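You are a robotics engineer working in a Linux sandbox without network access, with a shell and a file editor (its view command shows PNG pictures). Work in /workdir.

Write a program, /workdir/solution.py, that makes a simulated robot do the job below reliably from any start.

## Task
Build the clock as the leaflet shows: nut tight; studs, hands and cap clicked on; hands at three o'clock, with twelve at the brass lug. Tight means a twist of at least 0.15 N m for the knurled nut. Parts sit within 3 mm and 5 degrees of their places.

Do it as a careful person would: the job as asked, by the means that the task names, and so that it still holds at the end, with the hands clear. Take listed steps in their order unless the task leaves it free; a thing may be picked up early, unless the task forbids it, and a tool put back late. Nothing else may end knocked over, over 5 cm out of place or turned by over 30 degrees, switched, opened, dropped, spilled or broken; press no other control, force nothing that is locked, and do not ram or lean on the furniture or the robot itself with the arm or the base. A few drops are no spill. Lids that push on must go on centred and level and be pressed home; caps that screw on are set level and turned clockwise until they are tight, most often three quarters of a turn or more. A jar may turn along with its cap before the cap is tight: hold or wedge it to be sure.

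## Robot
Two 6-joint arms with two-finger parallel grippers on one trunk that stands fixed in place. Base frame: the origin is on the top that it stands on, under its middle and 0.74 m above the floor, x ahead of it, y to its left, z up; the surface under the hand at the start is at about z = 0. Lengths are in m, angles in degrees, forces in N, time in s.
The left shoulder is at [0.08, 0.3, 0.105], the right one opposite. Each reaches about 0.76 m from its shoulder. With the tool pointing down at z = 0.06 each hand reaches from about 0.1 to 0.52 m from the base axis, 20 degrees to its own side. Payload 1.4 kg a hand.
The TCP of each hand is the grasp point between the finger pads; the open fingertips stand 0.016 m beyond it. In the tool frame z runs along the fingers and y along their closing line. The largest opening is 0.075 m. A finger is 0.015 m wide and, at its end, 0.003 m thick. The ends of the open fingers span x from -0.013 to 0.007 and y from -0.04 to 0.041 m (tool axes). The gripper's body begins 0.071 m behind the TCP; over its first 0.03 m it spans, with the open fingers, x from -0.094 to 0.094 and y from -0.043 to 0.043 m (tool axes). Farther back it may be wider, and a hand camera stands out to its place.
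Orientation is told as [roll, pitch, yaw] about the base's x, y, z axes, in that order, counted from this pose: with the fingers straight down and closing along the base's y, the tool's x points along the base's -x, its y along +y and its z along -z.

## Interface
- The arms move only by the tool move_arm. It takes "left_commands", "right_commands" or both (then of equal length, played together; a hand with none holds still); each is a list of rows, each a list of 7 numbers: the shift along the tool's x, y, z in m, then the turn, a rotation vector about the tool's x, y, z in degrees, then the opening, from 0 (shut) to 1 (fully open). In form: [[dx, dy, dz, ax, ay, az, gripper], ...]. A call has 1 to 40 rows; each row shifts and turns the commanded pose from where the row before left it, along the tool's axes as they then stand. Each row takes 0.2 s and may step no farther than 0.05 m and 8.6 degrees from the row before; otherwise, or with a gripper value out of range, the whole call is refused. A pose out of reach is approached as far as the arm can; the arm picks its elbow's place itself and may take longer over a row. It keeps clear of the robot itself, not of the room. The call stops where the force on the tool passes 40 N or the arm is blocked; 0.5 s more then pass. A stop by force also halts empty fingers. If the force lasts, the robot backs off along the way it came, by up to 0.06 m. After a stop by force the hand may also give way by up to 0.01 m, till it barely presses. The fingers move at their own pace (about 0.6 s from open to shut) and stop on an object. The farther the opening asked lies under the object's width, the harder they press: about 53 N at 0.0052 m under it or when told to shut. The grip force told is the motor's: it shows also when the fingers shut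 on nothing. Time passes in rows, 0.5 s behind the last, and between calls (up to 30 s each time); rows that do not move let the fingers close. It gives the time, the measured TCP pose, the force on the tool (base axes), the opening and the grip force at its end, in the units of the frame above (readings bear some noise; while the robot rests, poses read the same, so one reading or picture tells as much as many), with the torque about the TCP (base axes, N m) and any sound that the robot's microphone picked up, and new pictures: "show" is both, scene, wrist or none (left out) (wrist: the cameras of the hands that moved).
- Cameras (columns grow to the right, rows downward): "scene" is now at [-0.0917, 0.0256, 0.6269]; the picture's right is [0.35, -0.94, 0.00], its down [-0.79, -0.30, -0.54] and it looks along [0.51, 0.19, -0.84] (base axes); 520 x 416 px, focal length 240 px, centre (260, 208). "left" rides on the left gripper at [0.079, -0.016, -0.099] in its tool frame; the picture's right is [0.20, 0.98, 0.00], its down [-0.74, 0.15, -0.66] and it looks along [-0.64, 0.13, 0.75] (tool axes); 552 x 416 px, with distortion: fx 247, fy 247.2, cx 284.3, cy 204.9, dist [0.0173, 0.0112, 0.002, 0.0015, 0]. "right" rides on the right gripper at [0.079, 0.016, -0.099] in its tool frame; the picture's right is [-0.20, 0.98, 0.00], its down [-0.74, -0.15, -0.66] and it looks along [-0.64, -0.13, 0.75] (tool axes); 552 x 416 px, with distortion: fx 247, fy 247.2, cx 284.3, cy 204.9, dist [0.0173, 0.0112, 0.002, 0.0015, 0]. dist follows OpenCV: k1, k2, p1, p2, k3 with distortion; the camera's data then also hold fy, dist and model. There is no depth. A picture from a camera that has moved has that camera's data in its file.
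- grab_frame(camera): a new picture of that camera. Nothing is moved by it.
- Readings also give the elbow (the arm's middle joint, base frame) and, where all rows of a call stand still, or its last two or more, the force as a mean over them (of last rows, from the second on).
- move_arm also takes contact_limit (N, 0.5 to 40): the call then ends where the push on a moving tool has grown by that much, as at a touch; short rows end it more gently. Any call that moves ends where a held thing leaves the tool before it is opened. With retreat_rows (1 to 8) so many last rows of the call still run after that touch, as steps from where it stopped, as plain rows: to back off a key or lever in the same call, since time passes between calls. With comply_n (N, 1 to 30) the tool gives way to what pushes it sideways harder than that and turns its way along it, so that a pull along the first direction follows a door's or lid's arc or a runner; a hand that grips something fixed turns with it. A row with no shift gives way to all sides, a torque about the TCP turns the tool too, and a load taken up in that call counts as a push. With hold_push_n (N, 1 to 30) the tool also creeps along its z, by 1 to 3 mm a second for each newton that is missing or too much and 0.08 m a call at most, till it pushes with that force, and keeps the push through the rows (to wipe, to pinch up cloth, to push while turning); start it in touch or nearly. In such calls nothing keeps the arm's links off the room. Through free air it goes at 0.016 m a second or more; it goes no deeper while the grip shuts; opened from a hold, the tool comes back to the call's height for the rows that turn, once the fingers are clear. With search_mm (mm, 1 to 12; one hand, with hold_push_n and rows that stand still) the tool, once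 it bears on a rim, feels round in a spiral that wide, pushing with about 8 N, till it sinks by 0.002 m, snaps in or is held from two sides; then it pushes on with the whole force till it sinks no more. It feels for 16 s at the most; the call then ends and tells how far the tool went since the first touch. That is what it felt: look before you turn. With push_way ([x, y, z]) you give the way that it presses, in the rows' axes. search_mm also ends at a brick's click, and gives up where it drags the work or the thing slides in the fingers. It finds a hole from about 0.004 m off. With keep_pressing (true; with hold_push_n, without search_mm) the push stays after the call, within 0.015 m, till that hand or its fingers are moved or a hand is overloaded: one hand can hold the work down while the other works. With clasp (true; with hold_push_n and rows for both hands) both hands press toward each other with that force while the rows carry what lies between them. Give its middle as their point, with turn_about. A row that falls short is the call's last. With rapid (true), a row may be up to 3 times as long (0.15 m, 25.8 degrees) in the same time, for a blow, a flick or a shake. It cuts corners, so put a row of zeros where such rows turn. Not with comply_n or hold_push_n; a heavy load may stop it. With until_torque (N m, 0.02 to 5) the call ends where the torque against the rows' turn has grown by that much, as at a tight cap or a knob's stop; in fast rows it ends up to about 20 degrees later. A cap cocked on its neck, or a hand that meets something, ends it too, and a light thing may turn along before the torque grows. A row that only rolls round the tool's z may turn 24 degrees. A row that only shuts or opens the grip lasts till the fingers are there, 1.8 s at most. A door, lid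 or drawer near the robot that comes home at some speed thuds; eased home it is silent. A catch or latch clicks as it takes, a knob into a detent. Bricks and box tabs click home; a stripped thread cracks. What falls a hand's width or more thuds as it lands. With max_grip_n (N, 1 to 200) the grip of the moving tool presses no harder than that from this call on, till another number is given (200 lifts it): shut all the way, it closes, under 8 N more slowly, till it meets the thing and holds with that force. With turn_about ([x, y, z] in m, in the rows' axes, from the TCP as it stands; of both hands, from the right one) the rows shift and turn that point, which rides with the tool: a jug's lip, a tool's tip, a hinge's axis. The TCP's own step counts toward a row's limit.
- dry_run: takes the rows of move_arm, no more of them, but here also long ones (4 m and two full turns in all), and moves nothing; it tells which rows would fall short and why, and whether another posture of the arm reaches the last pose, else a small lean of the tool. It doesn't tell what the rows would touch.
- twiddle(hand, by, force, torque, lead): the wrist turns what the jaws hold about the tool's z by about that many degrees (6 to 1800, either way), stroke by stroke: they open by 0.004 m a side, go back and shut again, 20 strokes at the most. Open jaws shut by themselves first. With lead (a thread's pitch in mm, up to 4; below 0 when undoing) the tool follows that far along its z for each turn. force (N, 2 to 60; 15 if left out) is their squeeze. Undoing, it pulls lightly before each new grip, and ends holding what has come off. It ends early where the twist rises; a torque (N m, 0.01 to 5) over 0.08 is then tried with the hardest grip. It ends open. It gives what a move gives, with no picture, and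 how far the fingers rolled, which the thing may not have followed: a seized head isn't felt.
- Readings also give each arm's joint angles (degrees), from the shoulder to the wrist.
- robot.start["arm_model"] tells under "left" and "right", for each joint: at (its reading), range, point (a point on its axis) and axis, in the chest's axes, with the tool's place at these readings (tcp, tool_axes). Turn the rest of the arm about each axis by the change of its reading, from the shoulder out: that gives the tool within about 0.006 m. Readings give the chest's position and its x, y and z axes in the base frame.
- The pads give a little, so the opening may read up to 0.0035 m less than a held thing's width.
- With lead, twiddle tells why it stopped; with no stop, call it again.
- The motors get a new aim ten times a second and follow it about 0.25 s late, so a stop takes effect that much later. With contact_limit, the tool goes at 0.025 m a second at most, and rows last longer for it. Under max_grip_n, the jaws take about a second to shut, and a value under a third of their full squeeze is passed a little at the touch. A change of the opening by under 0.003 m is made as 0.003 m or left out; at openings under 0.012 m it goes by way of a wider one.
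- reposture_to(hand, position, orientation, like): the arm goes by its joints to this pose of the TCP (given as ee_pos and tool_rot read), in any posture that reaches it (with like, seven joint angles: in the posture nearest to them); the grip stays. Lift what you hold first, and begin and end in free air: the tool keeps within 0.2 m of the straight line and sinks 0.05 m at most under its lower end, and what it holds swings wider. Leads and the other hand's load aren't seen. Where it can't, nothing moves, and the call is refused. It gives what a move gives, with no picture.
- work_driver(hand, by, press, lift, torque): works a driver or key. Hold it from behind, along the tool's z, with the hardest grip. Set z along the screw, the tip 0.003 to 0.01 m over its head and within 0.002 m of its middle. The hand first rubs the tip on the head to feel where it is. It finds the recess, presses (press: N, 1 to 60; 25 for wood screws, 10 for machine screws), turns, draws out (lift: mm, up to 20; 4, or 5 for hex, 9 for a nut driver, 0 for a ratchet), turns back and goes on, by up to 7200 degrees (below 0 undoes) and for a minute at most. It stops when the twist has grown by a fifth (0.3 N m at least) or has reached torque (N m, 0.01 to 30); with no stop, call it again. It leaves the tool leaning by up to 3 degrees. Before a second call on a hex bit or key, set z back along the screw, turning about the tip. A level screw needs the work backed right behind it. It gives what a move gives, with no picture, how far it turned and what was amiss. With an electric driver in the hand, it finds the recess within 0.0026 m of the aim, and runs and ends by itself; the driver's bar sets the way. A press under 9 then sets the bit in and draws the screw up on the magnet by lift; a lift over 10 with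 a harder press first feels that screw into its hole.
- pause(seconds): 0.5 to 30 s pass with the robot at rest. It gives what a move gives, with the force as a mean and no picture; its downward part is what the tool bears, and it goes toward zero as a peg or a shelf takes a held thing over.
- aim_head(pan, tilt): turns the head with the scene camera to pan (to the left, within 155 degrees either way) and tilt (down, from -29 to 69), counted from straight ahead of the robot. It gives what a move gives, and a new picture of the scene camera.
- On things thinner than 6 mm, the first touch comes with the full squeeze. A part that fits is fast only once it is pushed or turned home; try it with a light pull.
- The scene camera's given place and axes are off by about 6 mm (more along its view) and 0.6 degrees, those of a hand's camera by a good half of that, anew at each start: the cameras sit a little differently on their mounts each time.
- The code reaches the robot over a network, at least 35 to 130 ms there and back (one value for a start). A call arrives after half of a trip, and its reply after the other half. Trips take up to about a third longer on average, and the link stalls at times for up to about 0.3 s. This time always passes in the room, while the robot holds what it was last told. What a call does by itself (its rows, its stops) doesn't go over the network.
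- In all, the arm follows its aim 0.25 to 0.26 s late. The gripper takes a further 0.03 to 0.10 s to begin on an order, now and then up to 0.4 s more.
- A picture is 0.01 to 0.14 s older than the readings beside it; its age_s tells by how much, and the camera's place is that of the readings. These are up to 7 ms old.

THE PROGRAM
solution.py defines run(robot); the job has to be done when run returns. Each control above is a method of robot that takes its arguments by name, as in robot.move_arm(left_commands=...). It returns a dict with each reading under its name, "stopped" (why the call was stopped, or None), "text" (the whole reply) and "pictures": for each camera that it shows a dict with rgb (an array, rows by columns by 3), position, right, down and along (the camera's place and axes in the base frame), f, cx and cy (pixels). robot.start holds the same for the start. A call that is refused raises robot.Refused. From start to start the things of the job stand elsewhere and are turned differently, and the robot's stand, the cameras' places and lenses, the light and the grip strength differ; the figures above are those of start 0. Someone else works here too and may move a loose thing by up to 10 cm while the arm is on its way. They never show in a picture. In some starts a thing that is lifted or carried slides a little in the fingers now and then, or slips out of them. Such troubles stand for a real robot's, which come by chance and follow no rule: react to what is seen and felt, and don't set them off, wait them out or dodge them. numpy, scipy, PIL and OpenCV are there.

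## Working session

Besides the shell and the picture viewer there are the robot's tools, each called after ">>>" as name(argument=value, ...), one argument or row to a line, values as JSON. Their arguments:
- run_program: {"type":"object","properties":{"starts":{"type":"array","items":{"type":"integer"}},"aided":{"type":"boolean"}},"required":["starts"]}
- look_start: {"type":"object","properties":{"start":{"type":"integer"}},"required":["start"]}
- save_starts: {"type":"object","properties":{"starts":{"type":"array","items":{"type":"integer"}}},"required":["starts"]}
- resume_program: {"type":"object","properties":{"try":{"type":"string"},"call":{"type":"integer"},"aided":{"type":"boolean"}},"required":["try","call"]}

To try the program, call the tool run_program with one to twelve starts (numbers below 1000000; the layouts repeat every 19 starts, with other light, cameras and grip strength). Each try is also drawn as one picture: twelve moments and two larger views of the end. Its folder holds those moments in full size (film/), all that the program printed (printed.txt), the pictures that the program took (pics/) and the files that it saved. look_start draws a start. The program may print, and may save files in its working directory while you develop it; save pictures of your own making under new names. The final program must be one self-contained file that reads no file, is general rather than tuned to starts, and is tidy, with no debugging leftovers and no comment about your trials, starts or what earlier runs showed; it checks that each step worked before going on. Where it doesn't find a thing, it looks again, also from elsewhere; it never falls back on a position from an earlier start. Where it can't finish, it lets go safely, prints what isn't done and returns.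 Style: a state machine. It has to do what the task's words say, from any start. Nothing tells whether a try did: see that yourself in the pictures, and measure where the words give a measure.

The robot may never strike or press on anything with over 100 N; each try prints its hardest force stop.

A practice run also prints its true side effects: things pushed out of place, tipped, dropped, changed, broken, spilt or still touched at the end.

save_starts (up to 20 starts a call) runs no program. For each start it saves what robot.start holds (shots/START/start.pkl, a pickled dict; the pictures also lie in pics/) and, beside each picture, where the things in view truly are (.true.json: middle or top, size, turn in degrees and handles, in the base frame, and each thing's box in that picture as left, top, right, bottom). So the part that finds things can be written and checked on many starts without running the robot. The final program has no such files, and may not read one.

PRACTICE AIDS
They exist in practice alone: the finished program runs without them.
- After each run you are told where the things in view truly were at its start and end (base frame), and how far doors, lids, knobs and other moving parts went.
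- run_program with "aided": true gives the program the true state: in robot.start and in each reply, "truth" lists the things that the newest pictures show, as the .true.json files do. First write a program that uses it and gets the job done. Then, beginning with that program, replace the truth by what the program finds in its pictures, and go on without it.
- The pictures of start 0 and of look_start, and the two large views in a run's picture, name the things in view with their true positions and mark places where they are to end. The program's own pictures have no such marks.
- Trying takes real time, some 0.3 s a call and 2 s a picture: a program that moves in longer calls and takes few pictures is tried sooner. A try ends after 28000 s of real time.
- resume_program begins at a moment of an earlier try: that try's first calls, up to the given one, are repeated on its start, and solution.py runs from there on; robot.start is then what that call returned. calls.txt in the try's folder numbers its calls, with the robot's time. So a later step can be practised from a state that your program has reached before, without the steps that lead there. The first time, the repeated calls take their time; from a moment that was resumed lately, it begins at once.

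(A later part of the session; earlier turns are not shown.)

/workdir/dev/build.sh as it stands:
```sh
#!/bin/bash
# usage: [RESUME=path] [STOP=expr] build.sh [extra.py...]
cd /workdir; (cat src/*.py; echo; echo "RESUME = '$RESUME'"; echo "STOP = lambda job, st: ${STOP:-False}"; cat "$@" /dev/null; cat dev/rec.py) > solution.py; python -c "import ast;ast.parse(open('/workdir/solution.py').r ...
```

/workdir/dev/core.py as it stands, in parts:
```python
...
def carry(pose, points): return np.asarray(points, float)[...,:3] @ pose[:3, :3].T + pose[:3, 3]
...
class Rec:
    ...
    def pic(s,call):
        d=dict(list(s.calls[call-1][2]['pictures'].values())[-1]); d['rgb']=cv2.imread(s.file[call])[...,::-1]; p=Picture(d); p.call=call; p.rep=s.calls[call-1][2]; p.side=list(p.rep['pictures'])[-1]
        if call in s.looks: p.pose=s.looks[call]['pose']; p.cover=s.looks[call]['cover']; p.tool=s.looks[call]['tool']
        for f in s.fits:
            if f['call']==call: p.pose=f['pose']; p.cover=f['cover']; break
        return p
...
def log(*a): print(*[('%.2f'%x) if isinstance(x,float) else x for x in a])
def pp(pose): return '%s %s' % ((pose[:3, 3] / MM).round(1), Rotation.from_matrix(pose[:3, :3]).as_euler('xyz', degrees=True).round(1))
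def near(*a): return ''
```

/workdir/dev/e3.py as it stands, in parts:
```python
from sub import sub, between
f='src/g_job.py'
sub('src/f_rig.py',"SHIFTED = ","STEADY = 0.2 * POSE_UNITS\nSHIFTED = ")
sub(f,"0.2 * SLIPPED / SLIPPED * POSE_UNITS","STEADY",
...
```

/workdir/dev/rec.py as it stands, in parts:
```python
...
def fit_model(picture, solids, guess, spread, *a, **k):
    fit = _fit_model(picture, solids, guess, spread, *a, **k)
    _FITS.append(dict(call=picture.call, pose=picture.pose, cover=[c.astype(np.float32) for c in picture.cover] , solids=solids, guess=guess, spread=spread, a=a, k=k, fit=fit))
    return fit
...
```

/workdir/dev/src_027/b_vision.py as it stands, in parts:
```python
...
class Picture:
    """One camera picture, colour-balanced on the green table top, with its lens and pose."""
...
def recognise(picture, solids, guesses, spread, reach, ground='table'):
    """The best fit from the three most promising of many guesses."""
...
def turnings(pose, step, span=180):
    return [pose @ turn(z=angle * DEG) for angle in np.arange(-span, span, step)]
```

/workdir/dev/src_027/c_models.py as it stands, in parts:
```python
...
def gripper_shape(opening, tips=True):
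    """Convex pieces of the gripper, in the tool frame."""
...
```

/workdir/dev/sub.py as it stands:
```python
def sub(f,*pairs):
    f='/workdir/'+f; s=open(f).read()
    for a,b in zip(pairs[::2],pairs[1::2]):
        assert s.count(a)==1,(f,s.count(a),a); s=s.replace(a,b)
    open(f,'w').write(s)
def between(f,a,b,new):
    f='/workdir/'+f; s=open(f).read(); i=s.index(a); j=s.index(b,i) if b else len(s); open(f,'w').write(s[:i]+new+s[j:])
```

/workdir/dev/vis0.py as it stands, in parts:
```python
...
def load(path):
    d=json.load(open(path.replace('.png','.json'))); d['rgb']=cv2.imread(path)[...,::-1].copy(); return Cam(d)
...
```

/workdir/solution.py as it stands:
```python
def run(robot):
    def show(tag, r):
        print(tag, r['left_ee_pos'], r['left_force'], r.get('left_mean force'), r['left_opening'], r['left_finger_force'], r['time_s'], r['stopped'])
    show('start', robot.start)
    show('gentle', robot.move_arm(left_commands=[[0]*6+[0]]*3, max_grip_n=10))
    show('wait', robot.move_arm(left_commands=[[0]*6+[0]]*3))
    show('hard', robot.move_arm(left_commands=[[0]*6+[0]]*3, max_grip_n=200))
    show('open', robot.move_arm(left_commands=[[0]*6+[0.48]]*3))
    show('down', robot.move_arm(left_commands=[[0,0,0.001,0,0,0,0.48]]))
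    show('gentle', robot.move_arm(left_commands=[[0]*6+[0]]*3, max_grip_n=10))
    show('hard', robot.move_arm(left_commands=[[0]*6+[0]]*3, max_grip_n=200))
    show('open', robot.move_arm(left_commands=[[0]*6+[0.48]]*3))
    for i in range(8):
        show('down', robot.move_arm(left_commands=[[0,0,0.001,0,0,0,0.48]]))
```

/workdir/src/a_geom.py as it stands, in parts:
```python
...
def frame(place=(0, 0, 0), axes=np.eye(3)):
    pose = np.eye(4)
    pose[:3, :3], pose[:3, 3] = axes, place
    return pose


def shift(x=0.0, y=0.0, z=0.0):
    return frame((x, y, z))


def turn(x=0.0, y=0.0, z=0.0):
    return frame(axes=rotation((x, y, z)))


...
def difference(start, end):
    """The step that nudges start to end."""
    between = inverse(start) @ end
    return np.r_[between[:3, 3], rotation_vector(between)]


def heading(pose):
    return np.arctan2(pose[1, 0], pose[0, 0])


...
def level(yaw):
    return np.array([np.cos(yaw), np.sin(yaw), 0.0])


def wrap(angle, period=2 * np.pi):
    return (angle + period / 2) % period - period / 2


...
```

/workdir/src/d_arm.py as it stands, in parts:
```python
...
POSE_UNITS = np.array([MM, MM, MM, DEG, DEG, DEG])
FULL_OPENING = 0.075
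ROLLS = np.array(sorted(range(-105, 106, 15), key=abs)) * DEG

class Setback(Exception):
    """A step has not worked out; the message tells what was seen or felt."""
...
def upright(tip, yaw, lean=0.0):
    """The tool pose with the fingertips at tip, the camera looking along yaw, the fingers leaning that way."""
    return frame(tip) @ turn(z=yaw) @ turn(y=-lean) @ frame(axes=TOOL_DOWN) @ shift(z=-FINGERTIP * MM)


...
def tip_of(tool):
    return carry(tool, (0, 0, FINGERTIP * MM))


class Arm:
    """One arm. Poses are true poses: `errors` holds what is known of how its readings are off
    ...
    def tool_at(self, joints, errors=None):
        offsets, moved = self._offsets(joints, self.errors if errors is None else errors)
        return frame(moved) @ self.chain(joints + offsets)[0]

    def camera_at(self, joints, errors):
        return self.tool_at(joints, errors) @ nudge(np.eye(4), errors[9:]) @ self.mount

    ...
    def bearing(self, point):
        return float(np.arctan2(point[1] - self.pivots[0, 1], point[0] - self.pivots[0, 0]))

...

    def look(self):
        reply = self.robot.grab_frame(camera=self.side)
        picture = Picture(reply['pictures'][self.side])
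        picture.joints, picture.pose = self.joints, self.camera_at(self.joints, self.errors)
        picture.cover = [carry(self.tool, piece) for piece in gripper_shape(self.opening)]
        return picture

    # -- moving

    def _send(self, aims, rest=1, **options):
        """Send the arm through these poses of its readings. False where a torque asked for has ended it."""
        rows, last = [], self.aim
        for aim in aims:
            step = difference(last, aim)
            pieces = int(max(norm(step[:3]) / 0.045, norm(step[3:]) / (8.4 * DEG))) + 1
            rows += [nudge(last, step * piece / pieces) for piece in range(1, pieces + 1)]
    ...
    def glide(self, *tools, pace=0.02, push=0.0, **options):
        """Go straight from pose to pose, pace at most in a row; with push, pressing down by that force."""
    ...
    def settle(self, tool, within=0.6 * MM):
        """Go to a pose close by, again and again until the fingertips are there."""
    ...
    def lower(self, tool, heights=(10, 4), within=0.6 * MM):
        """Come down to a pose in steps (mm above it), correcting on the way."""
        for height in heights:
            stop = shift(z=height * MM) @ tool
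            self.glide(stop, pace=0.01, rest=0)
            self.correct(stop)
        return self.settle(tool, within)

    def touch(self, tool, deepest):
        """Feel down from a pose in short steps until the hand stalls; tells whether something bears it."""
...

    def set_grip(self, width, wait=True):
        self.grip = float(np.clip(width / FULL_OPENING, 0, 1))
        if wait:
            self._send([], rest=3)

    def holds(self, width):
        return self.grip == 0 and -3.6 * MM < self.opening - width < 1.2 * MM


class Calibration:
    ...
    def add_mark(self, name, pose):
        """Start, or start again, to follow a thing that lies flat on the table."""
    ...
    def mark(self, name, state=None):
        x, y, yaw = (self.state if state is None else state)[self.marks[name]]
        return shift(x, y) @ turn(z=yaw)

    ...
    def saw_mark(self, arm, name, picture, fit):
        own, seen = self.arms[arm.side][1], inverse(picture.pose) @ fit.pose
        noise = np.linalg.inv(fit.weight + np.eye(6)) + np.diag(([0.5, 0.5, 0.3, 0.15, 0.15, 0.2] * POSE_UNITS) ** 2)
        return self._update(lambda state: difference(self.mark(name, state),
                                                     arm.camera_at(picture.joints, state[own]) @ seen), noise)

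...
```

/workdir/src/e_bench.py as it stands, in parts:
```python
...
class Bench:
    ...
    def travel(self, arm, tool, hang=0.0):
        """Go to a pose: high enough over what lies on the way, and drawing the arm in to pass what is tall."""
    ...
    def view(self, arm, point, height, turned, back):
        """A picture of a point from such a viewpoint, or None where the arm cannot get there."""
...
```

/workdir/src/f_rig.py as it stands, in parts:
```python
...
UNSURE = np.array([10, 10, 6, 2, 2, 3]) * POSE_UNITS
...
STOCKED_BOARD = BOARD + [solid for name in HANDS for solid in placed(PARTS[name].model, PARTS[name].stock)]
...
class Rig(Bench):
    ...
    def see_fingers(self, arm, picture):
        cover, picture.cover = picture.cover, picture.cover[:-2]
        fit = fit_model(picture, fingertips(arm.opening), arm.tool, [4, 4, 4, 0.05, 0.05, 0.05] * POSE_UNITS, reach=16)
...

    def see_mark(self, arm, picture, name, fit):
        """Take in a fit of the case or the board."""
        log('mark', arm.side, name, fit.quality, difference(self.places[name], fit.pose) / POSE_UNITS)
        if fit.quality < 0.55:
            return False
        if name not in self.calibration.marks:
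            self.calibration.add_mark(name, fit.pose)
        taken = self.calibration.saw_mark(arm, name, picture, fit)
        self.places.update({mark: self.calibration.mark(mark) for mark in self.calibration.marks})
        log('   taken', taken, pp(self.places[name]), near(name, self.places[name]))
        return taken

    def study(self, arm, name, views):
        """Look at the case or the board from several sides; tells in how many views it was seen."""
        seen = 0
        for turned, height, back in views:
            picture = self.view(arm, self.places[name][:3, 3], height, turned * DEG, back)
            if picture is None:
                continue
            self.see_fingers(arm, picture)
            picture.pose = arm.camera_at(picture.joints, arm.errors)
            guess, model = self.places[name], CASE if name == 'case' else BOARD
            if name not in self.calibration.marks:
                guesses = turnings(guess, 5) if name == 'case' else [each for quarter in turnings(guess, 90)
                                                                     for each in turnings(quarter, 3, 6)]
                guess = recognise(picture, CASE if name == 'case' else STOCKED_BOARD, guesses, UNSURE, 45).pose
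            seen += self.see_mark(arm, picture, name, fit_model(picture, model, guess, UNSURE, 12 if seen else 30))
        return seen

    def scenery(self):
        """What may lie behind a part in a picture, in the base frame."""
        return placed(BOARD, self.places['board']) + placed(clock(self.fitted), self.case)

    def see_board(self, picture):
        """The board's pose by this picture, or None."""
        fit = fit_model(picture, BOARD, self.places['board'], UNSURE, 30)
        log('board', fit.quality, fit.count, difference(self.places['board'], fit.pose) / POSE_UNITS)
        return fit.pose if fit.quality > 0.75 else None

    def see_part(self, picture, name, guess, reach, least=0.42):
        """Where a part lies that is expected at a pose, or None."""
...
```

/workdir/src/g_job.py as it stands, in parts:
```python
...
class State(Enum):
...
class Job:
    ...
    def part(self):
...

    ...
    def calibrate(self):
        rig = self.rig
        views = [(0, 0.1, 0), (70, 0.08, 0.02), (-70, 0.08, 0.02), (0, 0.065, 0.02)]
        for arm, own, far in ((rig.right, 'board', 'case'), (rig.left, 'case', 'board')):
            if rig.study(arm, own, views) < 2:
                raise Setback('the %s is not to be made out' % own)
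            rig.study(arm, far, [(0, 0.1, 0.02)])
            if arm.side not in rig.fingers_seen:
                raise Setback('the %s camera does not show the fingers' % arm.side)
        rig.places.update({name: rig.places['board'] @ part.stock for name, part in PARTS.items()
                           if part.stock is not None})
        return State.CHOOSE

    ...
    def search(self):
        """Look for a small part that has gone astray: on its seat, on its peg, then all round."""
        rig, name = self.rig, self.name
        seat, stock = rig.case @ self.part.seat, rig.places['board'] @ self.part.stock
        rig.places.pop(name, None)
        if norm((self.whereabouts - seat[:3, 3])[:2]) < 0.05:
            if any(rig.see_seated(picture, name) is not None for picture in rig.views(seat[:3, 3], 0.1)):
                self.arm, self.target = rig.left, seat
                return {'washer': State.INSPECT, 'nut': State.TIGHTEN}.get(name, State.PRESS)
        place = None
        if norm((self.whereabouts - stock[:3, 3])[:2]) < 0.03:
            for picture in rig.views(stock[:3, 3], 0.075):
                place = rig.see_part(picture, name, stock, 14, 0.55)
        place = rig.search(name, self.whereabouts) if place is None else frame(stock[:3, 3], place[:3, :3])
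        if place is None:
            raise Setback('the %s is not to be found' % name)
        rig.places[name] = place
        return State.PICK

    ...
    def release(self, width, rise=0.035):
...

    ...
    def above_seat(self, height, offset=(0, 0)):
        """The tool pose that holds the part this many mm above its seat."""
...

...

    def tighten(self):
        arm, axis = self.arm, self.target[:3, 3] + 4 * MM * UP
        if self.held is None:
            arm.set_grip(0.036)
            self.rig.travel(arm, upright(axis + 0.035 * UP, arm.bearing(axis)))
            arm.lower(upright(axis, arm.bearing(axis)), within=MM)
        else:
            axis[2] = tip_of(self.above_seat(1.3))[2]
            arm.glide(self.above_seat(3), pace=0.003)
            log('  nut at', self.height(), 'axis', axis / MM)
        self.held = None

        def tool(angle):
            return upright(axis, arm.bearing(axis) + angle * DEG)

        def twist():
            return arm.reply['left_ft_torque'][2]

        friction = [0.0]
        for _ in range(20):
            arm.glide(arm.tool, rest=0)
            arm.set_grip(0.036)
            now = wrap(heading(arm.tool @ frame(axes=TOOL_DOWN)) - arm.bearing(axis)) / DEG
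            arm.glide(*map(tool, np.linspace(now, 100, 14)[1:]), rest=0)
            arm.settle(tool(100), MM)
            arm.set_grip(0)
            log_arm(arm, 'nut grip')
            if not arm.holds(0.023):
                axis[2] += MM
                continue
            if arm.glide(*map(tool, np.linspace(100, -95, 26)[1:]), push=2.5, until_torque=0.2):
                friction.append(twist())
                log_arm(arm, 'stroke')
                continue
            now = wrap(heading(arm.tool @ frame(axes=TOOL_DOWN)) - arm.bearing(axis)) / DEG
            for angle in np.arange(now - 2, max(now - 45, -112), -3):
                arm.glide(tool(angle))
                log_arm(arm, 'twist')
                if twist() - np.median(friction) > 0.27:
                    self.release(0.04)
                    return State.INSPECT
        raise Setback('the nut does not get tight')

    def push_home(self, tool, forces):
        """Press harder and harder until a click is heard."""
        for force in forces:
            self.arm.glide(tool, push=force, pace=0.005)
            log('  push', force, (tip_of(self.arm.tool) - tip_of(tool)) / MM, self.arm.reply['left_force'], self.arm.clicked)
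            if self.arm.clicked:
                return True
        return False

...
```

View /workdir/pics/a.png

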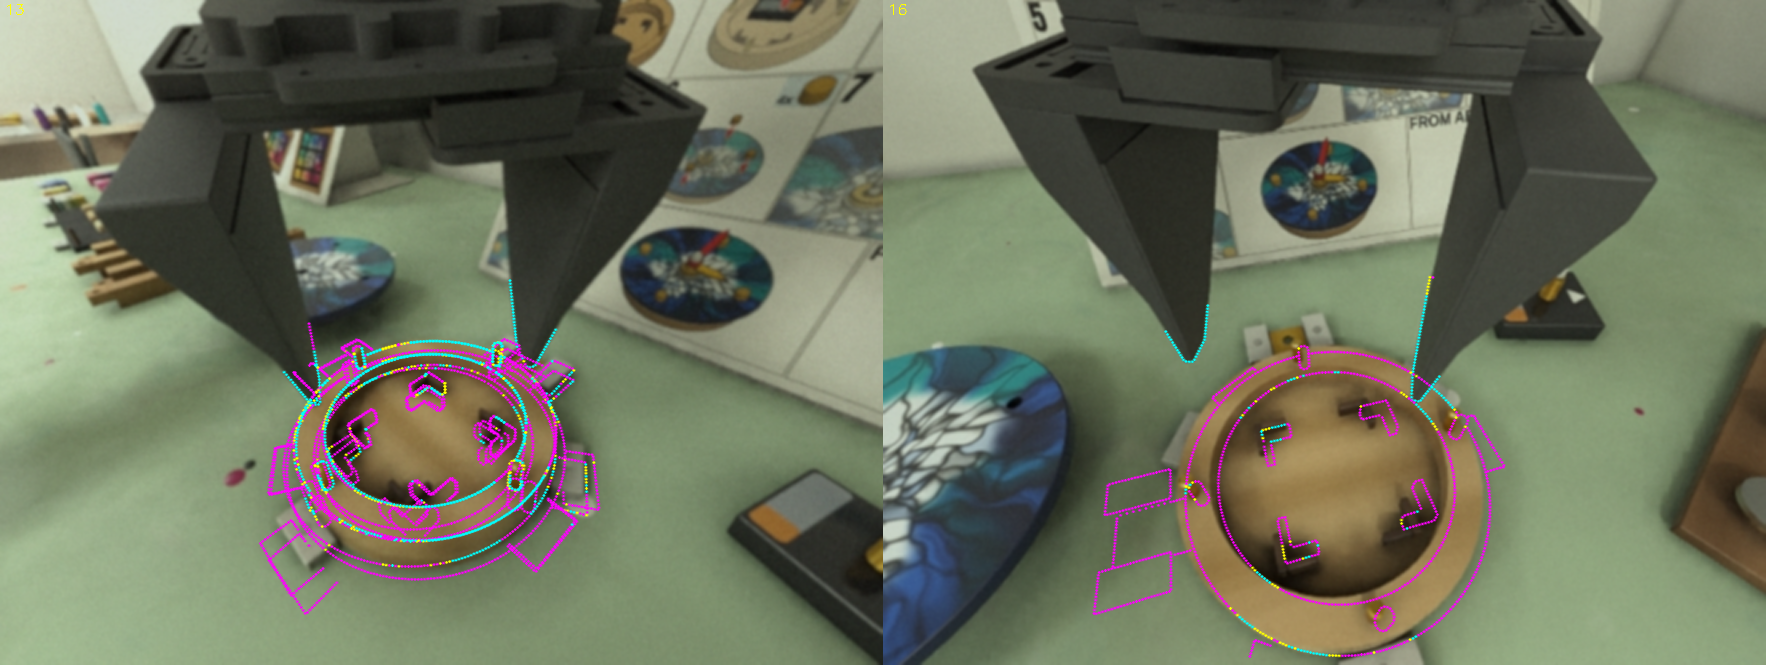

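```bash
cd /workdir && cat src/e_bench.py; cat dev/sub.py
```

```text
# ---------------------------------------------------------------- the work bench: keeping clear, and getting about

POSTS = {**{name: [(0, 0, part.width / 2, 11)] for name, part in PARTS.items()},
         'case': [(0, 0, 73, RIM + 1), (95, 0, 30, 9)] + [(x, y, 5, PIN_TOP + 1) for x, y in PINS],
         'board': [(0, 0, 88, 8)] + [(x, y, 30, 8) for x in (-66, 66) for y in (-58, 58)]
         + [(*part.stock[:2, 3] / MM, 5, 24) for part in PARTS.values() if part.stock is not None],
         'movement': [(-4, 0, 43, 17), (0, 0, 6, 54)], 'face': [(0, 0, 86, 9)], 'washer': [(0, 0, 14, 4)],
         'hour hand': [(x, 0, 8, 7) for x in range(0, 37, 12)], 'minute hand': [(x, 0, 8, 7) for x in range(0, 61, 12)],
         'stand': [(0, 0, 44, STAND_TOP + 1)], 'leaflet': []}
"""Upright cylinders (x, y, radius, top) round each thing."""
GRIP_ROOM = 16 * MM
LAYING_DIP, LAYING_HEIGHT = 9 * DEG, 49 * MM


class Bench:
    """Both arms, and the places of the things on the table."""

    def __init__(self, robot):
        self.robot = robot
        self.left, self.right = Arm(robot, 'left'), Arm(robot, 'right')
        self.places = {}
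        self.fitted = []

    @property
    def case(self):
        return self.places['case']

    def other(self, arm):
        return self.right if arm is self.left else self.left

    def things(self):
        return {**self.places, **{name: self.case @ PARTS[name].seat for name in self.fitted}}

    def posts(self, without=()):
        """Upright cylinders (x, y, radius, top) round the things on the table."""
        return np.array([(*carry(pose, (x * MM, y * MM, 0))[:2], radius * MM, pose[2, 3] + top * MM)
                         for name, pose in self.things().items() if name not in without
                         for x, y, radius, top in POSTS[name]]).reshape(-1, 4)

    def ground(self, point):
        """The height of the flat top under a point."""
        if 'face' in self.fitted and norm((point - self.case[:3, 3])[:2]) < 0.085:
            return FACE_TOP * MM
        x, y, _ = carry(inverse(self.places['board']), point)
        return BOARD_TOP * MM if abs(x) < 0.09 and abs(y) < 0.0815 else 0.0

    def headroom(self, arm, joints):
        """How far the hand and forearm keep from what is tall: the leaflet, the wall and the robot itself."""
        hull = arm.hull(joints)
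        hand, moving, upper = hull[:len(arm.HULL)], hull[:len(arm.HULL) + 4], hull[-5:]
        trunk = np.array([(0, 0, 0.05, 1)] + [(*each.pivots[0, :2], 0.065, 0.15) for each in (self.left, self.right)])
        gaps = [post_gaps(moving, trunk), ball_gaps(hand, upper), (moving[:, 1] - moving[:, 3] + 0.43).min()]
        if 'leaflet' in self.places:
            x, y, z = carry(inverse(self.places['leaflet']), moving[:, :3]).T
            spare = np.array([12] * 4 + [40] * 2 + [12] * 2 + [40] * 4) * MM
            gaps.append((np.maximum.reduce([0.34 * z - 0.94 * x, abs(y) - 0.21, z - 0.265]) - moving[:, 3] - spare).min())
        return min(gaps)

    def clearance(self, arm, joints, without=()):
        """The same, with the table, the things on it, and the other kit that lies beyond the face's stand."""
        hand = arm.hull(joints)[:len(arm.HULL)]
        floor = np.clip(hand[:, 1] + hand[:, 3] - self.places['stand'][1, 3] - 0.1, 0, 0.025)
        return min(self.headroom(arm, joints), post_gaps(hand, self.posts(without)),
                   (hand[:, 2] - hand[:, 3] - floor)[1:].min())

    def ease(self, arm, tools, without=()):
        """How much room the arm has at these poses, in mm from things or degrees from its joints' limits."""
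        least = 15.0
        for tool in tools:
            joints = arm.posture(tool)
            if arm.margin(joints) < 3 * DEG:
                return -1.0
            least = min(least, 2 * (arm.margin(joints) / DEG - 3), self.clearance(arm, joints, without) / MM - 2)
        return least

    def aloft(self, arm, tool, height=0.0):
        """A posture with the fingertips at least this high above their place in a pose, leaning out if it is far."""
        tip = tip_of(tool)
        for lean in np.arange(0, 51, 5) * DEG:
            leaning = turn(*(-lean * level(arm.bearing(tip) + np.pi / 2)))
            joints = arm.posture(frame((*tip[:2], max(height, tip[2]))) @ leaning @ frame(-tip) @ tool)
            if arm.margin(joints) > 2.5 * DEG:
                return joints
        return None

    def travel(self, arm, tool, hang=0.0):
        """Go to a pose: high enough over what lies on the way, and drawing the arm in to pass what is tall."""
        goal = self.aloft(arm, tool)
        if goal is None:
            raise Setback('the %s hand cannot reach the place' % arm.side)
        way = np.array([tip_of(arm.tool_at(joints)) for joints in np.linspace(arm.joints, goal, 14)])
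        posts = self.posts()
        near = (np.linalg.norm(way[:, None, :2] - posts[:, :2], axis=2) < posts[:, 2] + 0.07).any(0)
        height = posts[near, 3].max(initial=0.03) + hang + 0.016
        first, last = (joints if raised is None else raised for joints, raised in
                       ((arm.joints, self.aloft(arm, arm.tool, height)), (goal, self.aloft(arm, tool, height))))

        def room(via):
            stops = [first, *via, last]
            return min(0, *(self.headroom(arm, joints) for leg in zip(stops, stops[1:]) for joints in np.linspace(*leg, 12)))

        inward = [arm.drawn_in(first), arm.drawn_in(last)]
        via = max(([], inward[:1], inward[1:], inward), key=lambda via: round(room(via), 3))
        log('travel', arm.side, 'via', len(via), 'room', room(via) / MM, 'height', height / MM)
        stops = [first] * int(way[0, 2] < height - 0.004) + via + [last] * int(way[-1, 2] < height - 0.004)
        arm.swing(*stops, goal)

    def park(self, arm):
        yaw, reach = (70 * DEG, 0.25) if arm is self.left else (-5 * DEG, 0.22)
        goal = upright(arm.pivots[0] * [1, 1, 0] + reach * level(yaw) + 0.13 * UP, yaw)
        if norm(arm.tool[:3, 3] - goal[:3, 3]) > 0.03:
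            self.travel(arm, goal)

    def viewpoint(self, arm, point, height, turned=0.0, back=0.0):
        """A pose to look at a point from, the camera turned about it from the arm's bearing; or None."""
        for extra, short in product(np.array([0, 30, -30, 60, -60, 90, -90, 120, -120]) * DEG, (0, 0.04)):
            yaw = arm.bearing(point) + turned + extra
            tool = upright((*(point[:2] - (back + short) * level(yaw)[:2]), height), yaw)
            joints = self.aloft(arm, tool)
            if joints is not None and self.clearance(arm, joints) > 0.004:
                return tool
        return None

    def view(self, arm, point, height, turned, back):
        """A picture of a point from such a viewpoint, or None where the arm cannot get there."""
        tool = self.viewpoint(arm, point, height, turned, back)
        if tool is None:
            return None
        self.park(self.other(arm))
        arm.set_grip(FULL_OPENING, wait=False)
        with suppress(OutOfReach):
            self.travel(arm, tool)
        return arm.look()

    # -- planning

    def grasps(self, arm, name, place, lean=0.0):
        """Tool poses in the frame of a part by which the arm can take it from this place."""
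        part = PARTS[name]
        for yaw in (0, np.pi) if name in HANDS else arm.bearing(place[:3, 3]) + ROLLS - heading(place):
            grasp = upright((0, 0, (21 if name == 'movement' else part.hold) * MM), yaw, lean)
            if self.can_take(arm, name, place @ grasp):
                yield grasp

    def can_take(self, arm, name, tool):
        """Whether the arm reaches a pose, with room for its open fingers right down to the ground."""
        fingers = [(finger.corners[:, None] + finger.corners).reshape(-1, 3) / 2
                   for finger in fingertips(PARTS[name].width * MM + GRIP_ROOM)]
        points = carry(tool, np.vstack(fingers))
        points[:, 2] += self.ground(tip_of(tool)) + 5 * MM - points[:, 2].min()
        return (post_gaps(np.c_[points, np.zeros(len(points))], self.posts([name])) > 3 * MM
                and self.ease(arm, [tool, shift(z=0.03) @ tool], [name]) > 1)

    def fitting_grasp(self, name, place):
        """The grasp by which the left hand can take a part from this place to its seat, or None."""
        if name not in POINTED:
            return next(self.grasps(self.left, name, place), None)
        grasp = upright((-4 * MM * (name == 'movement'), 0, PARTS[name].hold * MM), 0)
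        return grasp if self.can_take(self.left, name, place @ grasp) else None

    def free_spots(self, name):
        """Places on the table within reach of both hands, the freest first."""
        grid = np.array(list(product(np.arange(0.12, 0.45, 0.005), np.arange(-0.2, 0.2, 0.005), [0])))
        posts = self.posts([name])
        room = (np.linalg.norm(grid[:, None, :2] - posts[:, :2], axis=2) - posts[:, 2]).min(1)
        reach = np.maximum(*(np.linalg.norm((grid - arm.pivots[0])[:, :2], axis=1) - most
                             for arm, most in ((self.left, 0.41), (self.right, 0.44))))
        merit = np.minimum(room, 0.075) + 0.15 * np.minimum(np.linalg.norm(grid, axis=1), 0.25) - (reach > 0)
        for _ in range(4):
            spot = grid[merit.argmax()]
            merit[np.linalg.norm(grid - spot, axis=1) < 0.025] = -1
            yield spot

    def handover_place(self, arm, name, grasp):
        """Where the arm can put a part down so that the left hand can take it on to its seat, or None."""
        posts = self.posts([name])
        outline = np.vstack([solid.corners for solid in PARTS[name].model])
        for spot in self.free_spots(name):
            for roll in ROLLS:
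                place = frame(spot) @ turn(z=arm.bearing(spot) + roll - heading(grasp @ frame(axes=TOOL_DOWN)))
                if (post_gaps(np.c_[carry(place, outline), np.zeros(len(outline))], posts) > 0.012
                        and self.can_take(arm, name, place @ grasp) and self.fitting_grasp(name, place) is not None):
                    return place
        return None

    def plan_pick(self, name):
        """The arm and grasp to take a part with, and where to put it down if it cannot go straight to its seat."""
        place = self.places[name]
        grasp = self.fitting_grasp(name, place)
        if grasp is not None:
            return self.left, grasp, None
        for lean, arm in product(np.array([0, 10, -10, 20, -20, 28, 36, 45]) * DEG, (self.right, self.left)):
            for grasp in self.grasps(arm, name, place, lean):
                handover = self.handover_place(arm, name, grasp)
                if handover is not None:
                    return arm, grasp, handover
        raise Setback('the %s lies out of reach' % name)

    def plan_face(self):
        """How to carry the face by its rim: the arm, its side, its yaw and dip there, and its yaw at the case."""
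        face, plans = self.places['face'], []
        turned = wrap(heading(self.case) - heading(face), np.pi / 2)
        for arm, side, yaw in product((self.right, self.left), (1, -1), np.arange(-120, 141, 3) * DEG):
            laying = rim_pinch(self.case @ shift(z=LAYING_HEIGHT + 0.012), yaw + turned, LAYING_DIP, side)
            room = self.ease(arm, [laying, laying @ shift(z=-0.03), shift(z=0.045) @ laying], ['case', 'face'])
            for dip in np.array([14, 19, 24, 28, 33, 38]) * DEG if room > 0 else ():
                pinch = rim_pinch(face, yaw, dip, side)
                raised, before = rim_raised(face, yaw, dip, side), pinch @ shift(z=-0.035)
                tools = [pinch, before, raised, shift(z=0.07) @ before, shift(z=0.06) @ raised]
                ease = min(room, self.ease(arm, tools, ['face', 'stand']))
                if ease > 0:
                    plans.append((dip / DEG - ease, (arm, side, yaw, dip, yaw + turned)))
        log('face plans', [(round(c), p[0].side, p[1], *np.degrees(p[2:]).round().astype(int).tolist()) for c, p in sorted(plans, key=lambda plan: plan[0])[:4]])
        if not plans:
            raise Setback('no hand can carry the face to the case')
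        return min(plans, key=lambda plan: plan[0])[1]

    def watching(self, arm, point):
        """A pose from which the arm can watch the other one work at a point."""
        busy = self.other(arm).hull(self.other(arm).joints)
        for back, turned in product((0.04, 0.07, 0.1), ROLLS[:7]):
            yaw = arm.bearing(point) + turned
            tool = upright(point - back * level(yaw) + 0.145 * UP, yaw)
            joints = self.aloft(arm, tool)
            if joints is not None and self.clearance(arm, joints) > 0.004 and ball_gaps(arm.hull(joints), busy) > 0.025:
                return tool
        raise Setback('the %s hand has no room to watch' % arm.side)
def sub(f,*pairs):
    f='/workdir/'+f; s=open(f).read()
    for a,b in zip(pairs[::2],pairs[1::2]):
        assert s.count(a)==1,(f,s.count(a),a); s=s.replace(a,b)
    open(f,'w').write(s)
def between(f,a,b,new):
    f='/workdir/'+f; s=open(f).read(); i=s.index(a); j=s.index(b,i) if b else len(s); open(f,'w').write(s[:i]+new+s[j:])
```

```bash
cd /workdir/dev && cp -r ../src src_032 && cat > e1.py <<'E'
from sub import *
between('src/d_arm.py','    def look(self):','    # -- moving','''    def look(self):
        picture = Picture(self.robot.grab_frame(camera=self.side)['pictures'][self.side])
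        picture.joints, picture.opening = self.joints, self.opening
        return self.locate(picture)

    def locate(self, picture):
        """Place a picture's camera, and the gripper before it, by what is now known of the arm's errors."""
        picture.pose, tool = self.camera_at(picture.joints, self.errors), self.tool_at(picture.joints)
        picture.cover = [carry(tool, piece) for piece in gripper_shape(picture.opening)]
        return picture

''')
sub('src/d_arm.py','''    def set_grip(self, width, wait=True):
        self.grip = float(np.clip(width / FULL_OPENING, 0, 1))
        if wait:
            self._send([], rest=3)
''','''    def set_grip(self, width, wait=True, squeeze=FULL_SQUEEZE):
        self.grip = float(np.clip(width / FULL_OPENING, 0, 1))
        if wait:
            self._send([], rest=3, max_grip_n=squeeze)
''','FULL_OPENING = 0.075\n','FULL_OPENING, FULL_SQUEEZE = 0.075, 200\n')
between('src/f_rig.py','    def see_mark(self','    def scenery(self)','''    def see_mark(self, arm, picture, name, fit):
        """Take in a fit of the case or the board."""
        log('mark', arm.side, name, fit.quality, difference(self.places[name], fit.pose) / POSE_UNITS)
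        if fit.quality < 0.55:
            return False
        taken = self.calibration.saw_mark(arm, name, picture, fit)
        self.places.update({mark: self.calibration.mark(mark) for mark in self.calibration.marks})
        log('   taken', taken, pp(self.places[name]), near(name, self.places[name]))
        return taken

    def walk_round(self, arm, name, views):
        """Pictures of the case or the board from several sides. They also show where the fingers are."""
        pictures = []
        for turned, height, back in views:
            picture = self.view(arm, self.places[name][:3, 3], height, turned * DEG, back)
            if picture is not None:
                self.see_fingers(arm, picture)
                pictures.append(picture)
        return pictures

    def identify(self, arm, name, pictures):
        """Find out which way round the case or the board lies, by the picture that shows it best."""
        guess, model = self.places[name], CASE if name == 'case' else STOCKED_BOARD
        guesses = turnings(guess, 5) if name == 'case' else [each for quarter in turnings(guess, 90)
                                                             for each in turnings(quarter, 3, 6)]
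        fits = [recognise(arm.locate(picture), model, guesses, UNSURE, 45) for picture in pictures]
        log('identify', name, [(round(fit.quality, 2), round(heading(fit.pose) / DEG)) for fit in fits], near(name, guess))
        best = max(fits, key=lambda fit: fit.quality, default=None)
        if best is None or best.quality < 0.62:
            raise Setback('the %s is not to be made out' % name)
        self.calibration.add_mark(name, best.pose)
        self.places[name] = self.calibration.mark(name)

    def study(self, arm, name, pictures):
        """Learn from pictures of the case or the board; tells in how many of them it was seen."""
        seen = 0
        for picture in pictures:
            fit = fit_model(arm.locate(picture), CASE if name == 'case' else BOARD, self.places[name], UNSURE, 30)
            seen += self.see_mark(arm, picture, name, fit)
        return seen

''')
between('src/g_job.py','''        for arm, own, far in ((rig.right''','        rig.places.update({name: rig.places[','''        for arm, name in ((rig.left, 'case'), (rig.right, 'board')):
            pictures = rig.walk_round(arm, name, views)
            rig.identify(arm, name, pictures)
            if rig.study(arm, name, pictures) < 2:
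                raise Setback('the views of the %s do not agree' % name)
        for arm, name in ((rig.right, 'case'), (rig.left, 'board')):
            rig.study(arm, name, rig.walk_round(arm, name, [(0, 0.1, 0.02)]))
            if arm.side not in rig.fingers_seen:
                raise Setback('the %s camera does not show the fingers' % arm.side)
''')
between('src/g_job.py','    def tighten(self):','    def push_home(self','''    def tighten(self):
        """Run the nut down stroke by stroke, with the fingertips just clear of the washer, and twist it tight."""
        arm, axis = self.arm, self.target[:3, 3] + 3 * MM * UP

        def tool(angle):
            return upright(axis, arm.bearing(axis) + angle * DEG)

        def roll():
            return wrap(heading(arm.tool @ frame(axes=TOOL_DOWN)) - arm.bearing(axis)) / DEG

        def wind_back():
            arm.glide(arm.tool, rest=0)
            arm.set_grip(0.036)
            arm.glide(*map(tool, np.linspace(roll(), 100, 14)[1:]), rest=0)
            arm.settle(tool(100), MM)

        if self.held is None:
            arm.set_grip(0.036)
            self.rig.travel(arm, shift(z=0.035) @ tool(0))
            arm.lower(tool(0), within=MM)
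        else:
            arm.glide(self.above_seat(3), pace=0.003)
            log('  nut at', self.height())
        self.held = None
        wind_back()
        if not arm.touch(shift(z=-0.002) @ tool(100), 0.016):
            raise Setback('the fingers do not feel the face beside the nut')
        axis[2] = tip_of(arm.tool)[2] + 5 * MM
        log('  axis', axis / MM)
        arm.glide(shift(z=0.002) @ tool(100), pace=0.005, rest=0)
        arm.settle(tool(100), MM)
        friction = [0.0]
        for _ in range(20):
            arm.set_grip(0, squeeze=12)
            log_arm(arm, 'nut grip')
            if not arm.holds(self.width):
                axis[2] += MM * np.sign(arm.opening - self.width)
            elif arm.glide(*map(tool, np.linspace(100, -95, 26)[1:]), push=2.5, until_torque=0.2,
                           max_grip_n=FULL_SQUEEZE):
                friction.append(arm.twist)
                log_arm(arm, 'stroke')
            else:
                for angle in np.arange(roll() - 2, max(roll() - 45, -112), -3):
                    arm.glide(tool(angle))
                    log_arm(arm, 'twist')
                    if arm.twist - np.median(friction) > 0.27:
                        self.release(0.04)
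                        return State.INSPECT
            wind_back()
        raise Setback('the nut does not get tight')

''')
sub('src/d_arm.py','''    def look(self):''','''    @property
    def twist(self):
        """The torque on the hand about the upright."""
        return self.reply[self.side + '_ft_torque'][2]

    def look(self):''')
sub('src/g_job.py',"self.arm, self.target = rig.left, seat\n","self.arm, self.target, self.width = rig.left, seat, self.part.width * MM\n")
E
python e1.py && cat > t31.py <<'E'
from core import *
import multiprocessing as mp
def go(run):
    r=Rec(run); out=[]
    arms={s:Arm(type('R',(),{'start':dict(r.start,pictures=pickle.load(open('/workdir/shots/0/start.pkl','rb'))['pictures'])})(),s) for s in ()}
    looks=[c for c in sorted(r.looks)][:10]
    for name,side,calls in (('board','right',looks[:4]),('case','left',looks[5:9])):
        T=[t for c in r.calls for t in (c[2].get('truth') or []) if t['name']=={'board':'peg board','case':'clock case'}[name]]
        if not T: continue
        t=T[0]; yaw=(t['yaw']+(90 if name=='case' else 0))*DEG
        c=np.array(t['centre'][:2])-(0.02*level(yaw)[:2] if name=='case' else 0)
        guess=shift(c[0]+0.012,c[1]-0.012)@turn(z=0 if name=='case' else yaw+2*DEG)
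        guesses = turnings(guess, 5) if name == 'case' else [e for q in turnings(guess, 90) for e in turnings(q, 3, 6)]
        fits=[recognise(r.pic(k),CASE if name=='case' else STOCKED_BOARD,guesses,UNSURE,45) for k in calls]
        out.append('%s %s'%(name,[(round(f.quality,2),round(wrap(heading(f.pose)-yaw)/DEG)) for f in fits]))
    return run+' '+' '.join(out)
if __name__=='__main__':
    runs=[os.path.basename(d) for d in sorted(glob.glob('/workdir/runs/032_*')+glob.glob('/workdir/runs/028_*'))]
    with mp.Pool(6) as p:
        for l in p.map(go,runs): print(l)
E
nproc; time python t31.py
```

```text
2
028_start1 board [(0.97, -3), (0.89, -3), (0.94, -1), (0.93, 0)] case [(0.79, -3), (0.74, 0), (0.76, -1), (0.76, 0)]
028_start10 board [(0.93, -3), (0.86, -3), (0.95, 0), (0.92, 1)] case [(0.79, 3), (0.78, 1), (0.74, 0), (0.79, 1)]
028_start11 board [(0.84, 1), (0.86, 1), (0.96, -1), (0.86, -1)] case [(0.81, 2), (0.78, 0), (0.77, -1), (0.8, 0)]
028_start13 board [(0.98, 4), (0.89, 4), (0.92, 0), (0.93, 0)] case [(0.85, -2), (0.72, 0), (0.72, 0), (0.75, 0)]
028_start14 board [(0.95, 1), (0.9, 1), (0.96, 1), (0.91, 1)] case [(0.84, -2), (0.75, -2), (0.76, -2), (0.82, -1)]
028_start15 board [(0.98, -1), (0.77, -1), (0.93, -1), (0.92, -1)] case [(0.81, -1), (0.77, 0), (0.77, -1), (0.82, 0)]
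028_start16 board [(0.84, 1), (0.88, 1), (0.89, -1), (0.79, -1)] case [(0.8, -1), (0.72, -1), (0.75, -1), (0.81, 0)]
028_start17 board [(0.96, 3), (0.87, 3), (0.95, 1), (0.94, 1)] case [(0.81, -2), (0.76, 1), (0.71, 0), (0.77, 1)]
028_start18 board [(0.95, 6), (0.75, 6), (0.94, 3), (0.9, 1)] case [(0.85, -5), (0.76, -1), (0.77, -1), (0.8, -1)]
028_start5 board [(0.97, -3), (0.8, -3), (0.91, -2), (0.93, -2)] case [(0.43, -4), (0.77, -1), (0.77, -1), (0.82, -1)]
028_start6 board [(0.98, -4), (0.85, -4), (0.95, -2), (0.77, 0)] case [(0.8, 1), (0.68, -1), (0.73, -1), (0.78, -1)]
028_start7 board [(0.96, 0), (0.76, 0), (0.9, -1), (0.92, -1)] case [(0.79, -6), (0.82, -1), (0.75, -2), (0.6, -91)]
032_start19 board [(0.8, 4), (0.51, 5), (0.91, -2), (0.72, -3)] case [(0.81, -1), (0.77, -2), (0.76, -2), (0.8, -1)]
032_start20 board [(0.97, -3), (0.89, -3), (0.95, -2), (0.94, -1)] case [(0.79, -2), (0.74, 0), (0.77, -1), (0.77, 0)]
032_start21 board [(0.98, 1), (0.85, 1), (0.92, 0), (0.93, 0)] case [(0.85, 0), (0.75, 0), (0.76, -1), (0.81, 0)]
032_start22 board [(0.95, 2), (0.9, 2), (0.95, 2), (0.94, 2)] case [(0.81, -2), (0.79, 1), (0.77, 0), (0.79, 1)]
032_start23 board [(0.85, -3), (0.8, -3), (0.93, -1), (0.79, -1)] case [(0.81, 0), (0.71, -2), (0.73, -2), (0.78, -1)]
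032_start24 board [(0.95, -3), (0.75, -3), (0.91, -3), (0.92, -2)] case [(0.8, -3), (0.77, 0), (0.74, -1), (0.79, -1)]
032_start25 board [(0.98, -3), (0.86, -4), (0.95, -1), (0.86, 0)] case [(0.8, 1), (0.71, 0), (0.73, 0), (0.76, 0)]
032_start26 board [(0.48, -90), (0.8, 0), (0.94, 0), (0.94, 1)] case [(0.78, -5), (0.79, 0), (0.73, -1), (0.78, 0)]
032_start30 board [(0.95, 1), (0.9, 1), (0.95, 2), (0.9, 2)] case [(0.78, 3), (0.76, 1), (0.73, 0), (0.79, 1)]
032_start35 board [(0.78, 1), (0.83, 1), (0.92, 0), (0.75, 0)] case [(0.79, -1), (0.72, -1), (0.73, -2), (0.79, -1)]
032_start36 board [(0.94, 3), (0.88, 3), (0.93, 1), (0.94, 1)] case [(0.83, -2), (0.81, 1), (0.77, 1), (0.8, 0)]
032_start37 board [(0.93, 7), (0.74, 7), (0.94, 3), (0.89, 2)] case [(0.83, -5), (0.75, 0), (0.75, -1), (0.8, 0)]
real	1m3.549s
user	2m3.801s
sys	0m1.593s
```

```bash
cd /workdir && sed -i 's/best.quality < 0.62/best.quality < 0.65/' src/f_rig.py && dev/build.sh && cat dev/ov.sh
```

```text
#!/bin/bash
for d in /workdir/runs/$1*; do echo "== $(basename $d) $(grep -c ' caught ' $d/log.txt) pecks"; grep -e SETBACK -e Traceback -e "= PRESS" -e leant -e TRUTH -e MISSED $d/log.txt | cut -c1-150; done
```

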